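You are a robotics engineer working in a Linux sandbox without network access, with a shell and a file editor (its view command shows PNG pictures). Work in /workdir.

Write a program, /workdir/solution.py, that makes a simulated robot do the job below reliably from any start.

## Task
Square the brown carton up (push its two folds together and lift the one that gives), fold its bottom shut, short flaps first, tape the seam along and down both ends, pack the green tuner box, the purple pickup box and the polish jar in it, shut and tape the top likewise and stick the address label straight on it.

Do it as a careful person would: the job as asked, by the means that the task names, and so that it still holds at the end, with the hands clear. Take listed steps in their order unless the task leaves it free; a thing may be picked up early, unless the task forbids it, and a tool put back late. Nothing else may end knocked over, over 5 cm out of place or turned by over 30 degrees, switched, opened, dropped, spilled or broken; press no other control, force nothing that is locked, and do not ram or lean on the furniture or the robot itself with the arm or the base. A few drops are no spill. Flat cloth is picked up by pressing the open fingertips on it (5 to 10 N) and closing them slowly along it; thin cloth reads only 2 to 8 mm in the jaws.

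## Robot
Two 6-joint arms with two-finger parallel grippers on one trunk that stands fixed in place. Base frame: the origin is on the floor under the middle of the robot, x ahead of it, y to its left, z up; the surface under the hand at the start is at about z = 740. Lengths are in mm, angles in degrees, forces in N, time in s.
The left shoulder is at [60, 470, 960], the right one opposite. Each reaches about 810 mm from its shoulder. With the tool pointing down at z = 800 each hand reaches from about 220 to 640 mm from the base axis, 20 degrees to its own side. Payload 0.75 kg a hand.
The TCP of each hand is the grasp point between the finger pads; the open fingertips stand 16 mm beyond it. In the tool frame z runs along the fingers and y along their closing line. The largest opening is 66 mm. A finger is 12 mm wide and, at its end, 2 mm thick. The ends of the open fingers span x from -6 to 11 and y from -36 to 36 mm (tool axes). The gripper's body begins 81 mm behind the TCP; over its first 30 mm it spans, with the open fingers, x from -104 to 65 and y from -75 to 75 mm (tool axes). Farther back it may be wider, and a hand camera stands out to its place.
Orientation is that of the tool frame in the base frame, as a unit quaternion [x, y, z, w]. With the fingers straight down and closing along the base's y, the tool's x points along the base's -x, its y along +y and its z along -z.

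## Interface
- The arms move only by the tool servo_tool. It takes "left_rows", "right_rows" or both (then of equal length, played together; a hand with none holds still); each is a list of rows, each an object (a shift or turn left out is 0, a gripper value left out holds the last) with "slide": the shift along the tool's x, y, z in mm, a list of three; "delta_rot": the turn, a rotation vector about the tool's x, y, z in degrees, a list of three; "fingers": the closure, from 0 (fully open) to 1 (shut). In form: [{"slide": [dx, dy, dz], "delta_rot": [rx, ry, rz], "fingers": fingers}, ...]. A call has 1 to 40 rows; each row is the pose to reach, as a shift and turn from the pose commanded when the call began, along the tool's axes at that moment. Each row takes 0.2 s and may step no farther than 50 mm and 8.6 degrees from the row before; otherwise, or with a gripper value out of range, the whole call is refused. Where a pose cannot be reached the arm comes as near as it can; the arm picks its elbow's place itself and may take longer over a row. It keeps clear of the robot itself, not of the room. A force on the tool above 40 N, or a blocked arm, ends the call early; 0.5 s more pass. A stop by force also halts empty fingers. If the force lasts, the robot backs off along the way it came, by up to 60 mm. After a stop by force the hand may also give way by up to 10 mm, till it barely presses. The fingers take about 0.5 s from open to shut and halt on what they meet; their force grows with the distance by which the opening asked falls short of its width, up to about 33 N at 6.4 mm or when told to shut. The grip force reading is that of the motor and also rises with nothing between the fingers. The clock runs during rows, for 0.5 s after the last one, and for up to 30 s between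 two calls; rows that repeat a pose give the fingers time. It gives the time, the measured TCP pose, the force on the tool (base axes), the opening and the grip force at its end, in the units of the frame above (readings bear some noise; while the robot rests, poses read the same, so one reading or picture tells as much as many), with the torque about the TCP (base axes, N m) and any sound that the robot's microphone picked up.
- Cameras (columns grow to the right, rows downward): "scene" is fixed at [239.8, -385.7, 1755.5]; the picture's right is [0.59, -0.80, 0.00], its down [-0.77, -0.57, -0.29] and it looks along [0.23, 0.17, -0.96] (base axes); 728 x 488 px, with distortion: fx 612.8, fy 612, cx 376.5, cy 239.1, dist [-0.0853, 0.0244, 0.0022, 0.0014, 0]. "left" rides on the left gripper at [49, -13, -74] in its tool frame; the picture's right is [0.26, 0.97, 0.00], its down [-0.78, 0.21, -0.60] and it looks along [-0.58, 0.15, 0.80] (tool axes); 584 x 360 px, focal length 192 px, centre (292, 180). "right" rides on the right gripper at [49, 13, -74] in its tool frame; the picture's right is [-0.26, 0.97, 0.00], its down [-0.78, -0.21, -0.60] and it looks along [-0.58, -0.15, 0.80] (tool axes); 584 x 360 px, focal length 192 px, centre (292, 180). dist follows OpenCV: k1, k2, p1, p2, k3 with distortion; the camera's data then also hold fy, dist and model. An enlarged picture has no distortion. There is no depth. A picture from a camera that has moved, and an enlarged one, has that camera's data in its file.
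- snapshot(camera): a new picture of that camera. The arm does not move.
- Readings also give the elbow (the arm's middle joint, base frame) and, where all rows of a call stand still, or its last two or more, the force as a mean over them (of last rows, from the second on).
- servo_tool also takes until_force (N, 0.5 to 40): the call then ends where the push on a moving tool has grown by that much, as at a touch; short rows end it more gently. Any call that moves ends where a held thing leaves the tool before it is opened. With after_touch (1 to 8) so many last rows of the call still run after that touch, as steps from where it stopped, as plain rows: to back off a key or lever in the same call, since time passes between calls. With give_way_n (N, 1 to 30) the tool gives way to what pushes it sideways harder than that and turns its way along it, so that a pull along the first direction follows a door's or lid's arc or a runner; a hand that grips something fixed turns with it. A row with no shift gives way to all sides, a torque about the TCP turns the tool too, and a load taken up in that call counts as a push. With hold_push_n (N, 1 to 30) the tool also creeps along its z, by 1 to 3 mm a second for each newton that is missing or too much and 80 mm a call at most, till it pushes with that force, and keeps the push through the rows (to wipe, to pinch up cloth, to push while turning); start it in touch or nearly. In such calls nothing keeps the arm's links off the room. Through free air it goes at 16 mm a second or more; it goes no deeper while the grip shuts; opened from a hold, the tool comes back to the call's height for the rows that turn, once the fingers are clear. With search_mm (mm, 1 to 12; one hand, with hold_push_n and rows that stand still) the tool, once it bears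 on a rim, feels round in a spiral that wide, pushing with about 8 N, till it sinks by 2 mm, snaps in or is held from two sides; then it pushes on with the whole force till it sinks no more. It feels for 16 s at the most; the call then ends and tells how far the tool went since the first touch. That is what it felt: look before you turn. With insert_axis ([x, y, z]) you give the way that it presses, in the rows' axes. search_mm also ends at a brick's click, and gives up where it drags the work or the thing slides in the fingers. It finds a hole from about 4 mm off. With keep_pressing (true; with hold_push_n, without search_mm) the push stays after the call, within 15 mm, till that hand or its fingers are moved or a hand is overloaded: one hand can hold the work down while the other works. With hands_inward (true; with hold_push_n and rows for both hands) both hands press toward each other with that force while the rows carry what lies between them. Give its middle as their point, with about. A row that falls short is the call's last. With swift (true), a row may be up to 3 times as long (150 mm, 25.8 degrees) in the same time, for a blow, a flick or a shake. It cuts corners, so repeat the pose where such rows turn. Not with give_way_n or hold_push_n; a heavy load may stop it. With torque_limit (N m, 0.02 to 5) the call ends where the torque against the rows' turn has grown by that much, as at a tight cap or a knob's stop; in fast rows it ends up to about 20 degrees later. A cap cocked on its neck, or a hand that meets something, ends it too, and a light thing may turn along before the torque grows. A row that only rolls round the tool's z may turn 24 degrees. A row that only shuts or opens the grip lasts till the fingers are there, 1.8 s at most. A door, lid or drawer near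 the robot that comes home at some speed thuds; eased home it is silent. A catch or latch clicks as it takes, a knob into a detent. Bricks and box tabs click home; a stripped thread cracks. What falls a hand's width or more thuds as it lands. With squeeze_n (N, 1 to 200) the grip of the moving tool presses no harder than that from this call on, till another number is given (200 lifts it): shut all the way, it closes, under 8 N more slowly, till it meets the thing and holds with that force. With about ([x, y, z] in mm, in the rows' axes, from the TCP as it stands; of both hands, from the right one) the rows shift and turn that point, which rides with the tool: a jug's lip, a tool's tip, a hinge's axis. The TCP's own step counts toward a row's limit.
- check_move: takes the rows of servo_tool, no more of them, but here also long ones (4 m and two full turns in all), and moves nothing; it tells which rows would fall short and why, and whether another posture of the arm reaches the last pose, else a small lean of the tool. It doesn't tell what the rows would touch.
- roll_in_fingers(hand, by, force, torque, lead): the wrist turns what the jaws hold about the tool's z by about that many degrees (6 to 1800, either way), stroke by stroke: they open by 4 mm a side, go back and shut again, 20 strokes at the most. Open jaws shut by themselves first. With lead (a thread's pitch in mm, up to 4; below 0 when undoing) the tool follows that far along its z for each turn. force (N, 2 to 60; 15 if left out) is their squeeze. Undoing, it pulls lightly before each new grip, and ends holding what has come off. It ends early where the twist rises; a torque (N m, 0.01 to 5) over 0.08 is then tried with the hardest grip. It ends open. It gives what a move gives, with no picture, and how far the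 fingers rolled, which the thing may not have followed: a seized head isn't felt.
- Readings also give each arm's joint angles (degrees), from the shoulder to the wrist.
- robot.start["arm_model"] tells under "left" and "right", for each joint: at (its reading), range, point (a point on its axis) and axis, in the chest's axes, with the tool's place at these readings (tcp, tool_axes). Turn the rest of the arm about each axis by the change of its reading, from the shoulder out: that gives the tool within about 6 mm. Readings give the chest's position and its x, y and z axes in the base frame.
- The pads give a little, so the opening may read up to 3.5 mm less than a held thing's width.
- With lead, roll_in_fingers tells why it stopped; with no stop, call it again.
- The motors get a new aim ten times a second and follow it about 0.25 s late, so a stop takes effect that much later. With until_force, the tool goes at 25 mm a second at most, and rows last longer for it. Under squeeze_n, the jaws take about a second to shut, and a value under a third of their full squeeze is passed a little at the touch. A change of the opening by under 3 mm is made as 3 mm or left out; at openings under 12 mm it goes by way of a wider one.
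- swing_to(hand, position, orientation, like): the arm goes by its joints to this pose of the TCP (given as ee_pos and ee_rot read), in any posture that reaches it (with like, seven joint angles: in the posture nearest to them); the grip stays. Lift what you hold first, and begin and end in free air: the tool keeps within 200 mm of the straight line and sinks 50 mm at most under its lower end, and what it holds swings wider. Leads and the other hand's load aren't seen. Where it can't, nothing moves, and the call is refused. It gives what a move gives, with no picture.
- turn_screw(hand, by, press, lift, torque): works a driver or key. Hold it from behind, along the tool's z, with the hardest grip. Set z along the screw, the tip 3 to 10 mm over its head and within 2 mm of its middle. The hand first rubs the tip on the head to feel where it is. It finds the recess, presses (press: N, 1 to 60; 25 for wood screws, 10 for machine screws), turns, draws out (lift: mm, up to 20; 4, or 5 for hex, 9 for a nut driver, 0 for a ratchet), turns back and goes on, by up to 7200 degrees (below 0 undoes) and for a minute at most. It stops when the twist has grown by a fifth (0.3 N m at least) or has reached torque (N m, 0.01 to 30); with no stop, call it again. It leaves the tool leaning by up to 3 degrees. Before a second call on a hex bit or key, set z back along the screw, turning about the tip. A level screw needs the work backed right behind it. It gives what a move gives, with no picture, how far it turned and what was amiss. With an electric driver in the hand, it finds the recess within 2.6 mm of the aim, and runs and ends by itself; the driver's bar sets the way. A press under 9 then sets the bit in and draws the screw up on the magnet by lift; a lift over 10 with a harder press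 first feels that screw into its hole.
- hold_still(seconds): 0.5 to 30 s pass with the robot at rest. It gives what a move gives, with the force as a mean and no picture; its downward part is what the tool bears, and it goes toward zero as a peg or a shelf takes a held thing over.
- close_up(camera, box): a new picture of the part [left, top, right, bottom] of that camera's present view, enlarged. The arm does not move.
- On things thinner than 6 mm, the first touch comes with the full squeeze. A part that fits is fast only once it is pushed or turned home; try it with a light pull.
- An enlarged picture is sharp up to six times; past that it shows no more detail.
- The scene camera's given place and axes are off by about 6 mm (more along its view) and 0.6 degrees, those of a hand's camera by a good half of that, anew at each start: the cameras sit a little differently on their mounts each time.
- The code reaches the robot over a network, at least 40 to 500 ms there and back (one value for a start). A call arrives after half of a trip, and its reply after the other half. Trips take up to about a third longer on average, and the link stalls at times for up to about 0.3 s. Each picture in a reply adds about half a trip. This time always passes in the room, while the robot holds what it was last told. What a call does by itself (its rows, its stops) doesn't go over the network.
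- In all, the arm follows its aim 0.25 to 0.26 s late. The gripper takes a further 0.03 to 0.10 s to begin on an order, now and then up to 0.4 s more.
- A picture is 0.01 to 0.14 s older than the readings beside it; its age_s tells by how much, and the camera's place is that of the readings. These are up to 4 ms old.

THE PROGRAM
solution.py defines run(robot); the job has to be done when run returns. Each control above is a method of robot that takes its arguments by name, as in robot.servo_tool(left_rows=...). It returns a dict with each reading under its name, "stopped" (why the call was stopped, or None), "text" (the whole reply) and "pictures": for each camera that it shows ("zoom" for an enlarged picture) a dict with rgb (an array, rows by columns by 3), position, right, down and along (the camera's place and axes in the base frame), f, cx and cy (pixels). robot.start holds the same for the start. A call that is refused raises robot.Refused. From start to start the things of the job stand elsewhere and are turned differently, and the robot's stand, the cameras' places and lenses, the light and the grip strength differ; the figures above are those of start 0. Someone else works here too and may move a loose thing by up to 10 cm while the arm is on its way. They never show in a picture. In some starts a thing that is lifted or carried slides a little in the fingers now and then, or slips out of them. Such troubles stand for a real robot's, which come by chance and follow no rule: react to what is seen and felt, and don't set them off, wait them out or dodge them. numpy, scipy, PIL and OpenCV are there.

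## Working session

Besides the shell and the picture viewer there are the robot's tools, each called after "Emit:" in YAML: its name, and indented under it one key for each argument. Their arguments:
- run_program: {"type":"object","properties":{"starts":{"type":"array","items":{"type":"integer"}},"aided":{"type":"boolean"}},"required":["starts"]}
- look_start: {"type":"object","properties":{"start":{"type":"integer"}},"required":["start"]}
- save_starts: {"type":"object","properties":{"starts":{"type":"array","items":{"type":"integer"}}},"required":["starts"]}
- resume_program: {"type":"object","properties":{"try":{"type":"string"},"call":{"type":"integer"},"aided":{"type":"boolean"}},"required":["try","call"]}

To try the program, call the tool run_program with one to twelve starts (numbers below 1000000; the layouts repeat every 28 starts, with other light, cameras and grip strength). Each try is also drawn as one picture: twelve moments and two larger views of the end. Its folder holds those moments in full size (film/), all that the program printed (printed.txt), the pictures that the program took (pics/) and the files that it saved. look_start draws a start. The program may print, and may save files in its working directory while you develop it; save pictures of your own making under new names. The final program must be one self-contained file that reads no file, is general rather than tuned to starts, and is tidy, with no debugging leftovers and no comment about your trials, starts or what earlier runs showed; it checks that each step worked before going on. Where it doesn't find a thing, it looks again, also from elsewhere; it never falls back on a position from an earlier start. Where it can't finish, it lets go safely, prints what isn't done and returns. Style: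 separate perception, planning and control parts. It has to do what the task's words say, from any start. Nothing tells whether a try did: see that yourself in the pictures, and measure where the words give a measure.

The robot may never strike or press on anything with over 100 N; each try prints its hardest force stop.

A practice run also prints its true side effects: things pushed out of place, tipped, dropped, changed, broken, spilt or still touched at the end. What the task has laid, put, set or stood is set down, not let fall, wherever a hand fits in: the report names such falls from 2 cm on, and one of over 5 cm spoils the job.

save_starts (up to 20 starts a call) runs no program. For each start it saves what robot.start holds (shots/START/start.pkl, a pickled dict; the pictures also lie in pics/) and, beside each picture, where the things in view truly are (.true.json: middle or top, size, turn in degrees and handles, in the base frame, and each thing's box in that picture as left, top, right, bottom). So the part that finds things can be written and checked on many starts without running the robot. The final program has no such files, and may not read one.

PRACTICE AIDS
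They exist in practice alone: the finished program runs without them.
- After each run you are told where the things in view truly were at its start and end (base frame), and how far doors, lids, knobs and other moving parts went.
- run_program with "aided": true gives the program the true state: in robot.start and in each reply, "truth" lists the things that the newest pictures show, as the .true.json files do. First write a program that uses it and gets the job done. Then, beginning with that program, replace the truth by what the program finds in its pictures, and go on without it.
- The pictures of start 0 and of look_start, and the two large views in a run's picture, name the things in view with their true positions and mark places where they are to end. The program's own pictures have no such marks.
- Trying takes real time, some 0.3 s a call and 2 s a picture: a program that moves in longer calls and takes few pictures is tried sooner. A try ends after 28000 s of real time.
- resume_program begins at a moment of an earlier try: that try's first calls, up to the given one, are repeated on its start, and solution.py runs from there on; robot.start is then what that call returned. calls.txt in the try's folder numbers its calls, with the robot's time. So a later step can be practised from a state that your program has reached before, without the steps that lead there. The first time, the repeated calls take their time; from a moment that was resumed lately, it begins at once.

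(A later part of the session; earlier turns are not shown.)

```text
truly, at the end (base frame, mm): brown carton middle [323.0, -169.0, 876.0], turned -59.0 degrees; green tuner box middle [13.0, 78.0, 850.0], turned 2.0 degrees; brown carton inside top [398.0, -125.0, 921.0], turned -59.0 degrees; purple pickup box middle [12.0, -85.0, 852.0], turned 0.0 degrees; polish jar middle [10.0, -6.0, 854.0], turned -58.0 degrees; address label middle [585.0, 106.0, 815.0], turned -91.0 degrees; brown carton front bottom flap middle [344.0, -157.0, 963.0], turned to 34.6 degrees (shut 90.0, open 0.0); brown carton left bottom flap middle [357.0, -57.0, 925.0], turned to 87.4 degrees (shut 90.0, open 0.0); red tape gun middle [525.0, -398.0, 941.0], turned 120.0 degrees; brown carton left wall middle [335.0, -20.0, 876.0], turned to 90.0 degrees (shut 90.0, open 0.0); brown carton back bottom flap middle [443.0, -97.0, 954.0], turned to 50.8 degrees (shut 90.0, open 0.0); brown carton right bottom flap middle [438.0, -192.0, 925.0], turned to 87.3 degrees (shut 90.0, open 0.0); brown carton back wall middle [472.0, -80.0, 876.0], turned to 90.0 degrees (shut 90.0, open 0.0); brown carton front top flap middle [323.0, -170.0, 783.0], turned to -0.9 degrees (shut 90.0, open 0.0); brown carton left top flap middle [336.0, -21.0, 787.0], turned to 0.8 degrees (shut 90.0, open 0.0); brown carton right wall middle [460.0, -229.0, 876.0], turned to 90.0 degrees (shut 90.0, open 0.0)
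truly, parts that move: brown carton left bottom flap turns from 90 (shut) to 0 (open) degrees: 0 at the start, -0.2 to 112.4 on the way, 87.4 at the end; brown carton front bottom flap turns from 90 (shut) to 0 (open) degrees: 0 at the start, -1.5 to 64 on the way, 34.6 at the end; brown carton left wall turns from 90 (shut) to 0 (open) degrees: 2 at the start, 2 to 135 on the way, 90 at the end; brown carton back bottom flap turns from 90 (shut) to 0 (open) degrees: 0 at the start, -1.7 to 90.3 on the way, 50.8 at the end; brown carton right bottom flap turns from 90 (shut) to 0 (open) degrees: -0 at the start, -1 to 108.6 on the way, 87.3 at the end; brown carton back wall turns from 90 (shut) to 0 (open) degrees: 178 at the start, 45 to 178 on the way, 90 at the end; brown carton left top flap turns from 90 (shut) to 0 (open) degrees: 0 at the start, 0 to 1 on the way, 0.8 at the end; brown carton front top flap turns from 90 (shut) to 0 (open) degrees: 0 at the start, -2.5 to 2.5 on the way, -0.9 at the end
FAILED x_tape Trouble('the tape would not catch')

start 245: the program ran to its end; ended at 557 s after 350 calls; force stops 0; side effects: pc pickup is still touched; pc tuners is still touched; pc polish is still touched; picture: runs/107_start245/film.png
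truly, at the start (base frame, mm): brown carton middle [484.0, -165.0, 742.0], turned -70.0 degrees; green tuner box middle [520.0, 271.0, 757.0], turned -155.0 degrees; brown carton inside top [442.0, -180.0, 828.0], turned -70.0 degrees; purple pickup box middle [496.0, 108.0, 759.0], turned 64.0 degrees; polish jar middle [405.0, 272.0, 761.0], turned -81.0 degrees; address label middle [583.0, 112.0, 815.0], turned -75.0 degrees; brown carton left bottom flap middle [387.0, -163.0, 749.0], turned to 0.0 degrees (shut 90.0, open 0.0); brown carton front bottom flap middle [396.0, -197.0, 742.0], turned to 0.0 degrees (shut 90.0, open 0.0); brown carton left wall middle [472.0, -132.0, 749.0], turned to 2.0 degrees (shut 90.0, open 0.0); brown carton left top flap middle [557.0, -102.0, 749.0], turned to 0.0 degrees (shut 90.0, open 0.0); brown carton front top flap middle [572.0, -134.0, 742.0], turned to 0.0 degrees (shut 90.0, open 0.0); brown carton back bottom flap middle [453.0, -357.0, 752.0], turned to 0.0 degrees (shut 90.0, open 0.0); label feeder middle [641.0, 128.0, 777.0], turned -75.0 degrees; brown carton back wall middle [541.0, -325.0, 752.0], turned to 178.0 degrees (shut 90.0, open 0.0); brown carton right bottom flap middle [469.0, -389.0, 745.0], turned to -0.0 degrees (shut 90.0, open 0.0); brown carton right wall middle [553.0, -358.0, 745.0], turned to 2.0 degrees (shut 90.0, open 0.0)
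truly, at the end (base frame, mm): brown carton middle [285.0, -239.0, 876.0], turned -64.0 degrees; green tuner box middle [10.0, -82.0, 850.0], turned 180.0 degrees; brown carton inside top [363.0, -200.0, 921.0], turned -64.0 degrees; purple pickup box middle [10.0, 85.0, 852.0], turned -1.0 degrees; brown carton back bottom flap middle [444.0, -168.0, 970.0], turned to -1.1 degrees (shut 90.0, open 0.0); brown carton right bottom flap middle [402.0, -277.0, 942.0], turned to 64.7 degrees (shut 90.0, open 0.0); brown carton front bottom flap middle [284.0, -239.0, 970.0], turned to -1.3 degrees (shut 90.0, open 0.0); brown carton left bottom flap middle [327.0, -131.0, 940.0], turned to 67.2 degrees (shut 90.0, open 0.0); brown carton back wall middle [444.0, -169.0, 876.0], turned to 92.5 degrees (shut 90.0, open 0.0); brown carton right wall middle [418.0, -313.0, 876.0], turned to 87.5 degrees (shut 90.0, open 0.0); brown carton left wall middle [311.0, -94.0, 876.0], turned to 87.5 degrees (shut 90.0, open 0.0); brown carton right top flap middle [418.0, -313.0, 787.0], turned to 0.6 degrees (shut 90.0, open 0.0); brown carton back top flap middle [444.0, -169.0, 783.0], turned to -0.1 degrees (shut 90.0, open 0.0); brown carton front top flap middle [285.0, -239.0, 783.0], turned to 0.2 degrees (shut 90.0, open 0.0); brown carton left top flap middle [311.0, -95.0, 787.0], turned to 0.6 degrees (shut 90.0, open 0.0); red tape gun middle [585.0, -507.0, 769.0], turned -6.0 degrees
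truly, parts that move: brown carton left bottom flap turns from 90 (shut) to 0 (open) degrees: 0 at the start, 0 to 114.9 on the way, 67.2 at the end; brown carton front bottom flap turns from 90 (shut) to 0 (open) degrees: 0 at the start, -1.5 to 2.7 on the way, -1.3 at the end; brown carton left wall turns from 90 (shut) to 0 (open) degrees: 2 at the start, 2 to 135 on the way, 87.5 at the end; brown carton left top flap turns from 90 (shut) to 0 (open) degrees: 0 at the start, 0 to 0.6 on the way, 0.6 at the end; brown carton front top flap turns from 90 (shut) to 0 (open) degrees: 0 at the start, -0.8 to 12.6 on the way, 0.2 at the end; brown carton back bottom flap turns from 90 (shut) to 0 (open) degrees: 0 at the start, -1.8 to 0 on the way, -1.1 at the end; brown carton back wall turns from 90 (shut) to 0 (open) degrees: 178 at the start, 45 to 178 on the way, 92.5 at the end; brown carton right bottom flap turns from 90 (shut) to 0 (open) degrees: -0 at the start, -1.3 to 115.8 on the way, 64.7 at the end
FAILED close_flaps Trouble('the right flap could not be taken')

start 247: the program ran to its end; ended at 708 s after 390 calls; force stops 0; side effects: pc pickup is still touched; pc tuners is still touched; pc polish is still touched; picture: runs/107_start247/film.png
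truly, at the start (base frame, mm): green tuner box middle [439.0, 233.0, 757.0], turned 155.0 degrees; brown carton inside top [390.0, -155.0, 828.0], turned -84.0 degrees; purple pickup box middle [309.0, 180.0, 759.0], turned -63.0 degrees; polish jar middle [425.0, 60.0, 761.0], turned 28.0 degrees; address label middle [550.0, 112.0, 815.0], turned -63.0 degrees; brown carton front bottom flap middle [341.0, -160.0, 742.0], turned to 0.0 degrees (shut 90.0, open 0.0); brown carton left bottom flap middle [342.0, -125.0, 749.0], turned to 0.0 degrees (shut 90.0, open 0.0); brown carton left wall middle [431.0, -116.0, 749.0], turned to 2.0 degrees (shut 90.0, open 0.0); brown carton back bottom flap middle [359.0, -329.0, 752.0], turned to 0.0 degrees (shut 90.0, open 0.0); brown carton back wall middle [452.0, -320.0, 752.0], turned to 178.0 degrees (shut 90.0, open 0.0); brown carton left top flap middle [521.0, -107.0, 749.0], turned to 0.0 degrees (shut 90.0, open 0.0); brown carton front top flap middle [528.0, -141.0, 742.0], turned to 0.0 degrees (shut 90.0, open 0.0); brown carton back top flap middle [545.0, -310.0, 752.0], turned to 0.0 degrees (shut 90.0, open 0.0); leaflet middle [765.0, -179.0, 873.0], turned -86.0 degrees; red tape gun middle [504.0, -552.0, 769.0], turned 28.0 degrees
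truly, at the end (base frame, mm): brown carton middle [358.0, -277.0, 876.0], turned -46.0 degrees; green tuner box middle [8.0, -81.0, 850.0], turned -180.0 degrees; brown carton inside top [420.0, -217.0, 921.0], turned -46.0 degrees; purple pickup box middle [7.0, 2.0, 852.0], turned 1.0 degrees; polish jar middle [6.0, 84.0, 854.0], turned 24.0 degrees; address label middle [550.0, 112.0, 815.0], turned -63.0 degrees; brown carton left bottom flap middle [364.0, -157.0, 923.0], turned to 90.0 degrees (shut 90.0, open 0.0); brown carton right bottom flap middle [472.0, -272.0, 923.0], turned to 90.0 degrees (shut 90.0, open 0.0); brown carton front bottom flap middle [389.0, -247.0, 927.0], turned to 90.3 degrees (shut 90.0, open 0.0); brown carton back bottom flap middle [448.0, -183.0, 927.0], turned to 90.3 degrees (shut 90.0, open 0.0); brown carton left wall middle [333.0, -127.0, 876.0], turned to 91.7 degrees (shut 90.0, open 0.0); brown carton right wall middle [503.0, -302.0, 876.0], turned to 91.7 degrees (shut 90.0, open 0.0); brown carton back wall middle [479.0, -152.0, 876.0], turned to 88.3 degrees (shut 90.0, open 0.0); red tape gun middle [518.0, -550.0, 769.0], turned 26.0 degrees; brown carton left top flap middle [333.0, -127.0, 787.0], turned to -0.5 degrees (shut 90.0, open 0.0)
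truly, parts that move: brown carton front bottom flap turns from 90 (shut) to 0 (open) degrees: 0 at the start, -1.2 to 90.3 on the way, 90.3 at the end; brown carton left bottom flap turns from 90 (shut) to 0 (open) degrees: 0 at the start, -0.8 to 111.8 on the way, 90 at the end; brown carton left wall turns from 90 (shut) to 0 (open) degrees: 2 at the start, 2 to 135 on the way, 91.7 at the end; brown carton back bottom flap turns from 90 (shut) to 0 (open) degrees: 0 at the start, -2.3 to 90.3 on the way, 90.3 at the end; brown carton back wall turns from 90 (shut) to 0 (open) degrees: 178 at the start, 45 to 178 on the way, 88.3 at the end; brown carton left top flap turns from 90 (shut) to 0 (open) degrees: 0 at the start, -0.7 to 0 on the way, -0.5 at the end; brown carton front top flap turns from 90 (shut) to 0 (open) degrees: 0 at the start, -1.6 to 12.1 on the way, 0.8 at the end; brown carton back top flap turns from 90 (shut) to 0 (open) degrees: 0 at the start, -1.5 to 5.3 on the way, 0.2 at the end
FAILED x_tape Trouble('no way to hold the seam')

start 250: the program ran to its end; ended at 921 s after 520 calls; force stops 0; side effects: pc pickup is still touched; pc tuners is still touched; pc polish is still touched; picture: runs/107_start250/film.png
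truly, at the start (base frame, mm): brown carton middle [505.0, -252.0, 742.0], turned -103.0 degrees; green tuner box middle [521.0, -6.0, 757.0], turned -76.0 degrees; brown carton inside top [461.0, -242.0, 828.0], turned -103.0 degrees; purple pickup box middle [413.0, 15.0, 759.0], turned -91.0 degrees; polish jar middle [426.0, 179.0, 761.0], turned -40.0 degrees; address label middle [577.0, 8.0, 815.0], turned -87.0 degrees; brown carton back wall middle [466.0, -417.0, 752.0], turned to 178.0 degrees (shut 90.0, open 0.0); brown carton back bottom flap middle [375.0, -396.0, 752.0], turned to 0.0 degrees (shut 90.0, open 0.0); brown carton right bottom flap middle [371.0, -431.0, 745.0], turned to -0.0 degrees (shut 90.0, open 0.0); brown carton back top flap middle [558.0, -439.0, 752.0], turned to 0.0 degrees (shut 90.0, open 0.0); brown carton front bottom flap middle [413.0, -231.0, 742.0], turned to 0.0 degrees (shut 90.0, open 0.0); brown carton left wall middle [513.0, -218.0, 749.0], turned to 2.0 degrees (shut 90.0, open 0.0); brown carton left bottom flap middle [425.0, -197.0, 749.0], turned to 0.0 degrees (shut 90.0, open 0.0); brown carton front top flap middle [596.0, -273.0, 742.0], turned to 0.0 degrees (shut 90.0, open 0.0); brown carton left top flap middle [600.0, -238.0, 749.0], turned to 0.0 degrees (shut 90.0, open 0.0); red tape gun middle [489.0, -666.0, 769.0], turned 3.0 degrees
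truly, at the end (base frame, mm): brown carton middle [325.0, -244.0, 876.0], turned -60.0 degrees; green tuner box middle [9.0, 81.0, 850.0], turned 178.0 degrees; brown carton inside top [400.0, -201.0, 921.0], turned -60.0 degrees; purple pickup box middle [9.0, -1.0, 852.0], turned 180.0 degrees; polish jar middle [10.0, -81.0, 854.0], turned -15.0 degrees; address label middle [577.0, 8.0, 815.0], turned -87.0 degrees; brown carton right bottom flap middle [438.0, -268.0, 923.0], turned to 90.0 degrees (shut 90.0, open 0.0); brown carton right wall middle [461.0, -305.0, 876.0], turned to 91.0 degrees (shut 90.0, open 0.0); brown carton front bottom flap middle [363.0, -222.0, 927.0], turned to 90.2 degrees (shut 90.0, open 0.0); brown carton left bottom flap middle [361.0, -131.0, 923.0], turned to 90.0 degrees (shut 90.0, open 0.0); brown carton left wall middle [339.0, -94.0, 876.0], turned to 91.0 degrees (shut 90.0, open 0.0); brown carton back bottom flap middle [437.0, -176.0, 927.0], turned to 90.3 degrees (shut 90.0, open 0.0); brown carton right top flap middle [461.0, -305.0, 787.0], turned to 0.0 degrees (shut 90.0, open 0.0); red tape gun middle [511.0, -665.0, 769.0], turned -2.0 degrees; brown carton left top flap middle [339.0, -94.0, 787.0], turned to 0.2 degrees (shut 90.0, open 0.0); brown carton back wall middle [474.0, -154.0, 876.0], turned to 89.0 degrees (shut 90.0, open 0.0)
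truly, parts that move: brown carton back wall turns from 90 (shut) to 0 (open) degrees: 178 at the start, 45 to 178 on the way, 89 at the end; brown carton back bottom flap turns from 90 (shut) to 0 (open) degrees: 0 at the start, -1.1 to 90.3 on the way, 90.3 at the end; brown carton right bottom flap turns from 90 (shut) to 0 (open) degrees: -0 at the start, -1.6 to 104.6 on the way, 90 at the end; brown carton back top flap turns from 90 (shut) to 0 (open) degrees: 0 at the start, -0.5 to 6.6 on the way, 0.3 at the end; brown carton front bottom flap turns from 90 (shut) to 0 (open) degrees: 0 at the start, -1.6 to 90.3 on the way, 90.2 at the end; brown carton left wall turns from 90 (shut) to 0 (open) degrees: 2 at the start, 2 to 135 on the way, 91 at the end; brown carton left bottom flap turns from 90 (shut) to 0 (open) degrees: 0 at the start, -0.8 to 116.2 on the way, 90 at the end; brown carton front top flap turns from 90 (shut) to 0 (open) degrees: 0 at the start, -2.7 to 2.2 on the way, -0.7 at the end
```

```bash
cd /workdir; for s in 237 227 239 260 265 255 267 247 250; do echo == $s; grep -h "HAND\|returned\|gunfit\|left the tool\|LOST\|^   ![0-9]\|TAPE\|FAILED" runs/107_start$s/log.txt | sed -E 's/ +HAND //; s/stopped in row/r/; s/ model /\//; s/ +TAPE ([A-Za-z]+).*/TAPE \1/; s/ \(the readings.*one//; s/; the commanded.*one//' | cut -c1-110 | grep -v "^way\|^off" | awk '{printf "%s | ", $0} /TAPE|FAILED/{print ""}' | sed -E 's/ +/ /g; s/ y-?[0-9.]+//g; s/ z [0-9]+//g; s/ #[0-9]+//g'; done
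```

```text
== 237
picked c -48,-9,-2 t5/t1 w 21.8 f 33.5 | gunfit -6,-3,-2 1,-4,-2 0.91 | shown c -43,-3,4 t94/t90 w 21.8 f 33.4 | cut c -39,-2,0 t91/t87 w 22.2 f 32.8 | !291 r 8 (right hand): the held thing left the tool < _d2 travel carry return_gun | LOST tape gun 508,-504,880 | returned 11,1 [533.0, -475.0, 769.0] 13.0 0 | TAPE True | 
picked c -48,-9,-3 t3/t1 w 21.7 f 32.5 | gunfit -7,-2,-1 0,-2,-2 0.92 | shown c -43,-3,4 t92/t90 w 21.7 f 33.1 | cut c -39,-1,0 t91/t89 w 22.3 f 32.8 | put c -47,-10,-2 t3/t3 w 21.7 f 33.2 | returned 7,3 [537.0, -471.0, 769.0] 16.0 0 | TAPE True | 
picked c -47,-9,-2 t1/t1 w 21.7 f 33.2 | gunfit -6,-2,-1 0,-1,-2 0.90 | shown c -42,-4,6 t91/t90 w 21.7 f 33.2 | cut c -38,-2,1 t91/t90 w 22.1 f 33.2 | put c -45,-10,-4 t2/t1 w 21.7 f 33.1 | returned 8,3 [545.0, -468.0, 769.0] 19.0 0 | TAPE True | 
== 227
picked c -37,2,-3 t1/t1 w 21.6 f 32.5 | gunfit -3,-1,0 0,-2,-1 0.61 | shown c -38,-11,-8 t91/t90 w 21.6 f 33.0 | cut c -41,-9,0 t90/t88 w 22.7 f 33.1 | put c -36,2,-5 t1/t3 w 21.6 f 33.2 | returned 6,3 [666.0, -601.0, 769.0] 6.0 0 | TAPE True | 
 !329 r 8 (right hand): the held thing left the tool < _d2 lift pick_gun | picked c -36,2,-2 t1/t1 w 21.6 f 32.8 | gunfit -2,-1,-1 1,-2,-1 0.68 | shown c -37,-10,-7 t90/t89 w 21.6 f 33.0 | cut c -41,-8,2 t89/t89 w 22.1 f 33.3 | put c -35,2,-3 t2/t2 w 21.6 f 32.9 | returned 6,3 [670.0, -598.0, 769.0] 9.0 0 | TAPE True | 
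FAILED x_tape Trouble('no way to hold the seam') best:1098 < best:2799 < hold_seam:2463 < lay_tape:2484 < | 
== 239
picked c -43,-10,-9 t15/t1 w 21.7 f 24.9 | gunfit -1,0,1 0,-12,0 0.70 | shown c -40,-1,-4 t102/t90 w 21.7 f 25.0 | cut c -34,-8,-10 t92/t81 w 22.8 f 24.4 | put c -39,-10,-10 t3/t12 w 22.0 f 25.1 | !283 r 5 (right hand): the held thing left the tool < _d2 put | returned 3,1 [498.0, -674.0, 769.0] -7.0 0 | TAPE True | 
picked c -39,-10,-9 t14/t1 w 21.7 f 24.8 | gunfit -1,0,2 0,-10,0 0.49 | shown c -37,-2,-4 t102/t90 w 21.7 f 24.8 | cut c -30,-8,-10 t91/t82 w 22.8 f 25.2 | put c -37,-10,-10 t4/t10 w 22.0 f 25.0 | returned 7,0 [506.0, -672.0, 769.0] -5.0 0 | TAPE True | 
 !391 r 8 (right hand): the held thing left the tool < _d2 lift pick_gun | !402 r 9 (right hand): the held thing left the tool < _d2 lift pick_gun | picked c -40,-10,-8 t14/t0 w 21.7 f 25.1 | gunfit 0,0,2 0,-9,0 0.51 | shown c -37,-1,-3 t102/t90 w 21.7 f 24.7 | cut c -31,-8,-8 t91/t83 w 22.8 f 25.3 | put c -38,-10,-9 t4/t9 w 22.0 f 25.3 | returned 3,2 [509.0, -669.0, 769.0] -5.0 0 | TAPE True | 
== 260
picked c -49,-11,-3 t4/t0 w 21.9 f 33.0 | gunfit 1,-1,0 0,-2,0 0.52 | shown c -40,-2,8 t94/t90 w 21.9 f 32.9 | cut c -37,-6,3 t91/t88 w 22.2 f 32.6 | put c -46,-12,-10 t12/t2 w 21.9 f 32.8 | returned 4,1 [518.0, -541.0, 769.0] 9.0 0 | TAPE True | 
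picked c -51,-10,-2 t5/t1 w 21.9 f 32.2 | gunfit 0,0,-1 0,-2,0 0.50 | shown c -41,-2,10 t94/t90 w 21.9 f 32.5 | cut c -37,-8,6 t91/t89 w 22.5 f 33.2 | put c -49,-10,-8 t11/t2 w 21.9 f 32.0 | returned 6,4 [520.0, -538.0, 769.0] 13.0 0 | TAPE True | 
picked c -50,-10,0 t2/t0 w 21.9 f 33.3 | gunfit -1,0,0 0,1,0 0.49 | shown c -41,-2,12 t92/t90 w 21.9 f 33.0 | cut c -38,-7,7 t91/t91 w 22.5 f 33.0 | put c -48,-10,-6 t11/t1 w 21.9 f 32.6 | returned 3,1 [523.0, -538.0, 769.0] 12.0 0 | TAPE True | 
== 265
picked c -44,-8,-8 t15/t1 w 21.9 f 24.0 | gunfit -1,-1,1 0,-12,0 0.60 | shown c -39,-3,-1 t102/t90 w 21.9 f 23.7 | cut c -31,-4,-4 t91/t81 w 22.7 f 24.0 | put c -40,-10,-9 t2/t13 w 21.9 f 24.1 | returned 5,0 [538.0, -489.0, 769.0] 12.0 0 | TAPE True | 
picked c -45,-9,-10 t15/t1 w 21.9 f 23.6 | gunfit -3,0,1 0,-12,0 0.56 | shown c -39,-3,-1 t103/t90 w 21.9 f 24.1 | cut c -34,-4,-5 t91/t81 w 22.9 f 24.2 | put c -38,-11,-12 t3/t12 w 21.8 f 23.8 | returned 6,1 [548.0, -488.0, 769.0] 11.0 0 | TAPE True | 
picked c -44,-9,-9 t15/t1 w 21.9 f 24.0 | gunfit -2,0,1 0,-11,0 0.58 | shown c -39,-3,-1 t102/t90 w 21.9 f 24.4 | cut c -33,-4,-6 t92/t82 w 22.6 f 23.7 | put c -39,-12,-9 t2/t11 w 22.1 f 24.7 | returned 6,2 [557.0, -489.0, 769.0] 8.0 0 | TAPE True | 
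== 255
picked c -37,2,-1 t1/t1 w 21.8 f 32.9 | gunfit -4,-2,-1 0,-1,0 0.64 | shown c -38,-10,-6 t91/t90 w 21.8 f 33.3 | cut c -40,-10,3 t90/t90 w 22.6 f 32.3 | !312 r 8 (right hand): the force on the tool passed its limit at 40 N < _d2 carry | put c -34,2,-2 t21/t18 w 21.8 f 33.2 | !327 r 7 (right hand): the held thing left the tool < _d2 lift pick_gun | picked c -35,1,-6 t3/t1 w 21.8 f 33.1 | !340 r 9 (right hand): the force on the tool passed its limit at 40 N < _d2 carry | put c -37,1,-4 t20/t18 w 21.8 f 33.2 | returned 9,6 [673.0, -609.0, 769.0] 6.0 0 | TAPE True | 
picked c -37,3,-2 t1/t1 w 21.8 f 32.9 | gunfit -4,-3,-2 1,-1,-1 0.67 | shown c -38,-10,-6 t90/t90 w 21.8 f 33.1 | cut c -40,-9,3 t89/t89 w 22.6 f 32.6 | !418 r 7 (right hand): the force on the tool passed its limit at 40 N < _d2 carry | put c -34,2,-1 t20/t20 w 21.8 f 32.0 | !420 r 4 (right hand): the force on the tool passed its limit at 40 N < _d2 put | returned 17,4 [693.0, -617.0, 769.0] 8.0 0 | TAPE True | 
picked c -37,2,-3 t1/t1 w 21.8 f 32.7 | gunfit -5,-2,-1 1,-1,0 0.65 | shown c -38,-10,-7 t90/t90 w 21.8 f 32.4 | cut c -41,-8,1 t90/t90 w 21.8 f 33.1 | put c -35,2,-5 t3/t1 w 21.8 f 33.0 | returned 13,2 [708.0, -625.0, 769.0] 9.0 0 | TAPE True | 
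== 267
picked c -41,-8,-5 t9/t1 w 21.8 f 33.1 | gunfit -2,-2,0 0,-7,0 0.69 | shown c -39,-4,-3 t98/t90 w 21.8 f 32.9 | cut c -36,-7,-7 t92/t84 w 22.3 f 33.4 | put c -39,-9,-8 t7/t8 w 21.8 f 32.5 | returned 8,0 [499.0, -683.0, 769.0] -7.0 0 | TAPE True | 
picked c -42,-9,-5 t3/t0 w 21.7 f 32.9 | gunfit -5,-1,1 0,-3,0 0.72 | shown c -41,-4,-3 t93/t90 w 21.7 f 33.0 | cut c -37,-7,-8 t91/t88 w 22.4 f 33.1 | put c -40,-8,-9 t7/t2 w 21.7 f 32.9 | returned 5,1 [503.0, -685.0, 769.0] -7.0 0 | TAPE True | 
picked c -39,-8,-2 t1/t1 w 21.7 f 32.6 | gunfit 1,-1,1 1,-1,-1 0.69 | shown c -37,-5,1 t90/t90 w 21.7 f 33.4 | cut c -32,-9,-3 t90/t89 w 23.0 f 32.7 | put c -34,-8,-5 t3/t1 w 21.7 f 33.3 | returned 11,4 [511.0, -679.0, 769.0] -3.0 0 | TAPE True | 
== 247
picked c -38,-2,-1 t2/t1 w 21.8 f 31.4 | gunfit -7,-2,-2 1,-1,-1 0.86 | shown c -40,-8,-5 t91/t90 w 21.8 f 32.0 | cut c -36,-12,-1 t90/t89 w 23.2 f 31.8 | put c -30,-2,-7 t12/t1 w 21.8 f 31.7 | returned 15,2 [518.0, -550.0, 769.0] 26.0 0 | TAPE True | 
FAILED x_tape Trouble('no way to hold the seam') best:1098 < best:2799 < hold_seam:2463 < lay_tape:2484 < | 
== 250
picked c -35,-5,-9 t16/t1 w 21.6 f 25.4 | gunfit 0,1,0 -1,-14,0 0.88 | shown c -39,-6,-12 t102/t90 w 21.6 f 25.1 | cut c -36,-7,-11 t92/t80 w 22.8 f 25.6 | put c -32,-5,-12 t1/t14 w 22.1 f 25.4 | returned 7,0 [495.0, -663.0, 769.0] 3.0 0 | TAPE True | 
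picked c -34,-4,-10 t16/t1 w 21.6 f 25.4 | gunfit -1,1,-1 0,-14,0 0.78 | shown c -36,-6,-12 t103/t90 w 21.6 f 25.4 | cut c -35,-9,-12 t92/t81 w 22.8 f 25.2 | put c -31,-5,-13 t1/t14 w 22.1 f 25.2 | returned 8,2 [503.0, -666.0, 769.0] 1.0 0 | TAPE True | 
picked c -37,-4,-10 t16/t1 w 21.6 f 24.8 | gunfit -3,1,-2 -1,-14,0 0.70 | shown c -40,-6,-13 t103/t90 w 21.6 f 25.5 | cut c -37,-10,-11 t91/t80 w 22.8 f 25.1 | put c -33,-5,-11 t2/t14 w 22.1 f 24.8 | returned 8,1 [511.0, -665.0, 769.0] -2.0 0 | TAPE True | 
```

```bash
cd /workdir && cut -c1-230 runs/107_start232/log.txt
```

```text
     ~ x_old done #1 t=0 cpu 0: wall 2
  err tape  9,10,1 label 1,8,0 leafl ? green 0,9,0 purpl 2,7,3 polis -3,10,0 carton 4,7,1,0 | [-0.9 -0.1 -0.3 -0.1  2.6  1.7] [-0.  -0.3  0.3  2.7 -2.5 -0.1]
     ~ survey done #31 t=70 cpu 4: wall 2
plan reach the green tu (0,0,26 0) 0.0
   locate #46 green tuner box False -2,9,0
   fallen green tuner box (115.0, 50.0, 34.0)  1,8,0
plan reach the green tu (-28,0,29 0.512) 4.1
   !51 stopped in row 2 (left hand): the force on the tool passed its limit at 40 N (the readings are from after the stop); the commanded pose is now the measured one < _d2 <genexpr> lower
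[BLOCKED] #51 t=110 | L 530,185,798 lag 0,0,0 F -2,1,4 w 65
plan reach the green tu (-28,0,29 0.512) 4.8
[BLOCKED] #58 t=124 | L 529,185,789 lag 0,-2,-14 F -23,15,19 w 63
plan reach the green tu (-28,0,29 0.587) 4.1
   !64 stopped in row 2 (left hand): the force on the tool passed its limit at 40 N (the readings are from after the stop); the commanded pose is now the measured one < _d2 <genexpr> lower
[BLOCKED] #64 t=137 | L 532,187,799 lag 0,0,0 F -4,2,3 w 65
plan reach the green tu (-28,0,29 0.587) 5.3
   !72 stopped in row 2 (left hand): the force on the tool passed its limit at 40 N (the readings are from after the stop); the commanded pose is now the measured one < _d2 <genexpr> lower
[BLOCKED] #72 t=151 | L 527,174,777 lag 0,0,0 F -4,3,5 w 64
plan reach the green tu (-28,0,28 0.387) 5.6
   locate #76 green tuner box False -1,7,0
plan reach the green tu (28,0,29 0.512) 3.9
   !84 stopped in row 2 (left hand): the force on the tool passed its limit at 40 N (the readings are from after the stop); the commanded pose is now the measured one < _d2 <genexpr> lower
[BLOCKED] #84 t=174 | L 528,176,772 lag 0,0,0 F -7,4,8 w 63
plan reach the green tu (28,0,29 0.512) 4.7
   locate #88 green tuner box False 0,8,1
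plan reach the green tu (28,0,29 0.512) 4.5
   locate #92 green tuner box False 0,9,0
plan reach the green tu (28,0,29 0.512) 4.4
   locate #96 green tuner box False 0,9,0
FAILED clear_table #98 Trouble('the green tuner box could not be taken up') pick:1839 < store:1871 < clear_table:1889 < run:2750
     ~ end C 509,-140,742 y-95.0 t0; wall 2
[end] #99 t=206 | L 445,227,1004 lag 0,0,2 F 11,-8,0 w 66 | R 321,-544,1103 lag -2,1,2 F 0,0,1 w 66
```

```bash
cd /workdir; ls; wc dev/*.py; cat final.py
```

```text
__pycache__
all.sh
dev
dev_ctx16
dev_ctx17a
dev_ctx18a
dev_ctx19
dev_ctx20a
dev_ctx21a
dev_ctx22a
dev_ctx23a
dev_ctx9
dry.py
final.py
final_104.py
lg.sh
mk.py
mk.sh
names.py
pics
runs
shots
sim.sh
solution.py
start0
tmp
   378   1924  14211 dev/base.py
   253   1157   8617 dev/base_old.py
    26     71   1550 dev/bird.py
    27     88   1311 dev/camerr.py
   174    723  10594 dev/dbg.py
    15     30    621 dev/dry_more.py
    18     33    853 dev/e1.py
     6      9    241 dev/e2.py
    11     29    600 dev/e3.py
    12     31    632 dev/e4.py
    35    101   2038 dev/e5.py
    18     62   1963 dev/e6.py
    23     59   1421 dev/e7.py
    16     62   1285 dev/e8.py
     6     27    385 dev/ed.py
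   210   1441  11807 dev/eye.py
   232   1613  12136 dev/find.py
    48    150   3009 dev/fitcam.py
    27    117   1831 dev/fitcam2.py
    32     93   1680 dev/fitj.py
    30    100   1604 dev/fitj2.py
    86    555   3881 dev/geo.py
    20     96   1573 dev/gun0.py
    23     44   1351 dev/gungeo.py
    14     49   1032 dev/jar.py
   974   6027  52889 dev/job.py
    16     76    976 dev/lay.py
    19    106    995 dev/main.py
    19     86   1137 dev/mont.py
    11     22    544 dev/mv.py
     7     35    372 dev/pic.py
   583   4499  29493 dev/plan.py
    10     30    617 dev/plat.py
     8     32    612 dev/q.py
   185   1021   7184 dev/shape.py
   104    382   6698 dev/sq.py
    14     84    987 dev/sum.py
    49    181   2907 dev/t1.py
    37    141   1914 dev/t10.py
    30    121   1771 dev/t2.py
    26     94   1590 dev/t3.py
    13     58   1028 dev/t4.py
    21     84   1245 dev/t5.py
    20     88   1178 dev/t6.py
    13     39    659 dev/t7.py
    22     49   1202 dev/t8.py
    39    125   2177 dev/t9.py
    11     89    935 dev/tapes.py
    30    130   2239 dev/verify.py
    13     40    719 dev/viewcal.py
     9     39    361 dev/x.py
     7     14    316 dev/x2.py
    48    131   2009 dev/xg.py
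  4078  22487 210980 total
#!/usr/bin/env python3
"""final.py -> solution.py without the development part"""
src='\n\n'.join(open('/workdir/dev/'+a+'.py').read().rstrip('\n')+'\n' for a in 'base shape eye find geo plan job main'.split())
open('/workdir/solution.py','w').write(src)
compile(src,'solution.py','exec')
print(len(src.split('\n')),'lines')
```

```bash
cd /workdir; sed -n 1,260p dev/job.py
```

```text
OVERVIEWS = {'left': [((440, 150), -30, 65, 480), ((430, -230), -75, 48, 600), ((430, -230), -50, 45, 520, -50),
                      ((430, -230), -100, 42, 570, 40), ((430, -230), -75, 45, 520, 150), ((430, -120), -50, 65, 480, -110)],
             'right': [((430, -230), 20, 60, 520), ((430, -230), 75, 45, 520), ((430, -230), -15, 48, 480, -20),
                       ((430, -230), 40, 75, 470, -60), ((430, -230), 50, 52, 470, 140), ((440, -560), -10, 65, 480)]}
REGIONS = {'flat carton': ((430, -140), (200, 220)), 'tape gun': ((480, -570), (220, 260)), 'label feeder': ((570, 110), (220, 230)),
           'leaflet': ((690, -170), (150, 220))}
TRIES = 5
SQUEEZE = 13.0
STORE = ((10, -82), (10, 0), (10, 82))


class Job:
    """The steps of the job, and what is known between them."""

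    def __init__(self, robot):
        self.rig = Rig(robot)
        self.sight = Sight(self.rig)
        self.things = dict(things_of_the_job(), carton=Carton())
        self.fixed = [Block(pose((600, 0, 780)), (900, 2400, 100)), Block(pose((760, -150, 880)), (400, 700, 280))]
        self.held, self.taken, self.lost = dict.fromkeys(HANDS), dict.fromkeys(HANDS), None
        self.busy, self.views, self.flaws, self.on_gun = [], [], [], GUN_GRASP

    @property
    def carton(self):
        return self.things['carton']

    def blocks(self, *without):
        return self.fixed + [b for name, t in self.things.items() if t.values is not None and name not in without for b in t.blocks]

    def travel(self, hand, T, fingers=None, then=(), without=()):
        """Takes a hand round the obstacles to a pose from which it can go on through the poses in then."""
        rig, other = self.rig, HANDS[hand == 'left']
        path = [T] + route(T, then, 60, 15)
        flip = int(min(ease(hand, path, 1), 12) > min(ease(hand, path, 0), 12) + 2)
        qs = postures(hand, T) or postures(hand, shifted(T, 60 * direction(bearing(hand, T[:3, 3]) + 180))) or [rig.arm[hand].want] * 2
        q, arm = nearest(hand, T, qs[flip]), rig.arm[hand]
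        blocks = self.blocks(*without) + arm_blocks(other, rig.arm[other].q)
        for attempt in range(3):
            way = way_round(hand, arm.want, q, blocks, self.held[hand], attempt)
            stop = rig.drive({hand: way}, None if fingers is None else {hand: fingers}, push={hand: np.zeros(3)})['stopped']
            if not stop and not (arm.in_step and np.linalg.norm(arm.lag) < 14):
                rig.swing(hand, q)
            slipped = stop and 'left the tool' in stop
            if slipped:
                self.lost = arm.at[:3, 3]
            if np.abs(arm.q - q).max() < 12:
                return
            arm.stay()
            if not slipped:
                rig.move(hand, shifted(arm.goal, 40 * Z))
        raise Trouble('the %s arm does not get through' % hand)

    def holds(self, hand, width):
        return max(width - 6, 0.8) < self.rig.arm[hand].width < width + 4

    def carry(self, hand, thing, width, T, then, onward=()):
        """Takes a held thing to a pose, and slowly through the onward ones. Tells whether it got there; else finds where it has fallen."""
        self.lost = self.rig.at(hand)[:3, 3]
        self.travel(hand, T, then=then, without=[thing.name])
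        if onward and self.holds(hand, width):
            self.lost = onward[-1][:3, 3]
            self.rig.move(hand, *onward, mm=15, deg=3)
        if self.holds(hand, width):
            return True
        self.release(hand, 0)
        thing.z = SHELF if PLATFORM.distance(vec(*self.lost[:2], SHELF)) < 1 else TABLE
        self.find_fallen(hand, thing, self.lost[:2])
        return False

    def look_at(self, hand, point, distance=330.0, turn=0.0):
        """A picture of a point, from as steeply above as the arm can."""
        blocks = self.blocks()
        options = [(looking(hand, point, bearing(hand, point) + turn + t, down, d), abs(down - 62) / 60 + abs(t) / 90 + (d - distance) / 400)
                   for t in (0, -20, 20) for down in (75, 62, 50, 40) for d in distance + vec(0, 70, 150, 250)]
        T, _ = best(options, lambda o: o[1] + strain(hand, o[:1]) + shortfall(clearance(o[:1], blocks), 40, 30), 'look')
        self.travel(hand, T)
        return self.sight.view(hand)

    def look_for(self, hand, thing, middle, reach):
        """Looks for a thing from several sides."""
        views = []
        for turn, distance in ((0, 380), (35, 420), (-35, 420), (0, 520)):
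            views += [self.look_at(hand, (*middle, thing.z), distance, turn)]
            if locate(views[-1:], thing, middle, reach) or locate(views + [self.sight.view('scene')], thing, middle, reach):
                return
        raise Trouble('the %s is not to be seen' % thing.name)

    def find_fallen(self, hand, thing, middle):
        self.look_for(hand, thing, middle, 160)
        if thing.name in BOXES:
            locate_fallen([self.look_at(hand, (*thing.values[:2], thing.z), 330, turn) for turn in (-35, 35)], thing)
            outward = bearing(hand, thing.values)
            thing.values[2] = outward + wrapped(thing.values[2] - outward, 180)

    def see(self, hand, thing):
        """Finds a thing anew; tells whether that could be done from where the hand is."""
        if locate([self.sight.view(hand)], thing, thing.values[:2], 30):
            return True
        self.look_for(hand, thing, thing.values[:2], 160)
        return False

    def survey(self):
        """Finds the things, and with them how far the arms' readings are off."""
        views, carton = [], self.things['flat carton']
        for i in range(len(OVERVIEWS['left'])):
            for hand in HANDS:
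                point, *way = OVERVIEWS[hand][i]
                self.travel(hand, looking(hand, (*point, TABLE), *way), fingers=float(i not in (0, 5)))
            views += [self.sight.view(camera) for camera in HANDS + ('scene',) * (i in (0, 5))]
        self.sight.find_mounts(views[:2] + views[-3:-1])
        carton.values, _ = search(views, carton, *REGIONS[carton.name])
        if self.sight.calibrate([carton], views, (40, 30, 24, 16, 10, 6, 4)) < 0.6:
            raise Trouble('the flat carton is not to be seen')
        regions = {name: REGIONS.get(name, ((410, 130), (220, 260))) for name in ('tape gun', 'label feeder', *ITEMS)}
        found = [self.things[name] for name, region in regions.items() if locate(views, self.things[name], *region)]
        self.sight.calibrate([carton] + found, views, (6, 4, 3, 3))
        for name, region in regions.items():
            if self.things[name].values is None:
                self.look_for('right' if name == 'tape gun' else 'left', self.things[name], *region)
        locate_leaflet(views, self.things['leaflet'], *REGIONS['leaflet'])
        self.fixed = []
        self.things['carton'], carton.values = lying(carton.frame, 2.0), None

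    def pick(self, hand, thing, options):
        """Takes up a thing that is to be packed, by one of the options, which begin with a grasp and its cost; gives that option."""
        rig = self.rig
        for _ in range(2 * TRIES):
            blocks, before, turn = self.blocks(thing.name), thing.frame, thing.values[2]
            option = best([o for o in options if (before @ o[0])[2, 2] < -0.65], lambda o: pick_cost(hand, before @ o[0], blocks) + o[1],
                          'reach the ' + thing.name, 8)
            grasp = option[0]
            self.travel(hand, above(before @ grasp), 0, [before @ grasp])
            if not self.see(hand, thing):
                continue
            thing.values[2] = turn + wrapped(thing.values[2] - turn, 180) * (thing.name in BOXES)
            if gap(before, thing.frame)[0] > 20 or gap(before, thing.frame)[1] > 15:
                continue
            T = thing.frame @ grasp
            if not rig.lower(hand, *(above(T, height) for height in (70, 45, 22, 0))):
                options = [o for o in options if gap(o[0], grasp)[1] > 12]
                rig.move(hand, above(T))
                continue
            rig.grip(hand, 1)
            length, width, height = thing.size
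            if self.holds(hand, height):
                thing.lay((length, height, width))
            self.held[hand] = apply(inv(grasp), item_points(*thing.size))
            if self.lift(hand, thing.size[1], way_up(hand, T, self.held[hand], blocks)):
                thing.lay(thing.size)
                return option
            rig.move(hand, above(T))
            self.find_fallen(hand, thing, thing.values[:2])
        raise Trouble('the %s could not be taken up' % thing.name)

    def lift(self, hand, width, path):
        """Lifts the shut fingers; tells whether they hold a thing of this width. If not, they let go of what they have."""
        rig = self.rig
        self.taken[hand] = rig.goal(hand)
        if self.holds(hand, width) and not rig.move(hand, *path, mm=12)['stopped'] and self.holds(hand, width):
            return True
        if rig.arm[hand].width > 3:
            rig.move(hand, self.taken[hand], mm=12)
        self.release(hand, 0)
        return False

    def release(self, hand, closure):
        arm = self.rig.arm[hand]
        arm.load, arm.point, self.held[hand], self.taken[hand] = [], vec(0, 0, 16), None, None
        self.rig.grip(hand, closure)
        arm.bias[:] = 0

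    def put(self, hand, T, closure=0.0):
        """Sets the held thing down from above, lets go and lifts the hand."""
        rig, start = self.rig, self.rig.goal(hand)
        rig.trim(hand)
        for height, step in ((12, 20), (-2, 5)):
            if rig.arm[hand].width > 3:
                rig.move(hand, shifted(T, height * Z), mm=step)
        self.release(hand, closure)
        rig.move(hand, shifted(T, max(start[2, 3] - T[2, 3], 60) * Z), mm=15)

    def store(self, thing, spot):
        """Sets a thing on the robot's platform, where both hands reach it."""
        for _ in range(TRIES):
            grasp, _ = self.pick('left', thing, grasps_of(thing.name) + [(g, cost + 3) for g, cost in grasps_of(thing.name, (-45, 45))])
            upright = pose(grasp[:3, 3], jaws_level(grasp[:3, :3]))
            turns = [t - heading(grasp[:3, 1]) for t in (90, 270)]
            turn = best(turns, lambda t: pick_cost('left', place(*spot, t, SHELF) @ upright, [POST]), 'reach the platform')
            T = place(*spot, turn, SHELF) @ upright
            if self.carry('left', thing, thing.size[1], shifted(T, 60 * Z), [T]):
                self.put('left', T)
                thing.values, thing.z = vec(*spot, turn), SHELF
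                return
        raise Trouble('the %s keeps slipping' % thing.name)

    def clear_table(self):
        """Makes room for the carton: the things that are to be packed wait on the platform."""
        waiting = list(ITEMS)
        for spot in STORE:
            room = {name: min(pick_cost('left', self.things[name].frame @ g, self.blocks(name)) + cost for g, cost in grasps_of(name))
                    for name in waiting}
            waiting.sort(key=room.get)
            self.store(self.things[waiting.pop(0)], spot)

    def face(self, hand, azimuth, down, avoid=()):
        """Takes a hand to where its camera sees the carton, as nearly along this way as there is room."""
        middle, blocks = self.carton.frame[:3, 3], self.blocks() + list(avoid)
        options = [(looking(hand, middle, azimuth + a, down + b, 500 + c), abs(a) / 50 + abs(b) / 30 + abs(c) / 200)
                   for a in (-30, -15, 0, 15, 30) for b in (-10, 0, 10) for c in (-120, -60, 0, 60, 120)]
        T, _ = best(options, lambda o: o[1] + strain(hand, o[:1]) + shortfall(clearance(o[:1], blocks), 60, 30), 'watch the carton')
        self.travel(hand, T)

    def watch(self, *hands):
        """Takes hands out of the way, to where they see the carton from their own side."""
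        for hand in hands:
            self.face(hand, -80 * SIDE[hand], 42)

    def see_carton(self, flaps=3.0, others=()):
        """Finds the carton anew, and tells whether it is where it was thought to be; others are what else it may be like."""
        before, free = self.carton, [h for h in HANDS if h not in self.busy]
        for attempt in range(3):
            if attempt == 1:
                self.watch(*free)
            views = [self.look_at(h, before.frame[:3, 3], 450) if attempt == 2 and h in free else self.sight.view(h) for h in HANDS]
            views += [self.sight.view('scene')]
            carton, agreement = fit_carton(views, before, flaps)
            if agreement < 0.7:
                views = [view for view in views if view.camera not in self.busy]
                guess = max((search_carton(views, c, 144, 35) for c in (before, *others)), key=lambda c: shown_area(views, c))
                carton, agreement = max((fit_carton(views, c, flaps) for c in (before, guess)), key=lambda pair: pair[1])
            if agreement > 0.55:
                self.things['carton'], self.views = carton, views
                shift, turn = gap(carton.frame, before.frame)
                return attempt == 0 and shift < 20 and turn < 10
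        raise Trouble('the carton is not to be seen')

    def follow_carton(self, *hiding):
        """Sees how far the carton has given way to the hands, which stay on it; gives how well the views agree with its shape."""
        views = [self.sight.view(camera) for camera in HANDS + ('scene',)]
        for view in views:
            view.hide(hiding)
        carton, agreement = fit_carton(views, self.carton, 8.0 if self.carton.values[4:].min() < 80 else 2.0)
        if agreement > 0.6:
            self.carton.values[:4] = carton.values[:4]
        return agreement

    def slide(self, F, grasps):
        """Presses on the carton with the hands that have a grasp, and slides it to a place; tells whether it is seen there."""
        rig, here, pressed = self.rig, self.carton.base, {}
        press = -(3 if self.carton.z == Carton.LYING else 8) * Z
        self.watch('left')
        for hand, grasp in grasps.items():
            self.travel(hand, above(here @ grasp), float(hand == 'left'), [here @ grasp])
            if hand == 'right' and not self.see_carton():
                return False
            rig.move(hand, shifted(here @ grasp, 10 * Z), mm=20)
            rig.touch(hand, -Z, 24, 3)
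            pressed[hand] = inv(here) @ rig.goal(hand)
            rig.move(hand, rig.goal(hand), push=press)
        shares = np.linspace(0, 1, max(len(line(here @ g, F @ g, 8, 2)) for g in pressed.values()) + 1)[1:]
```

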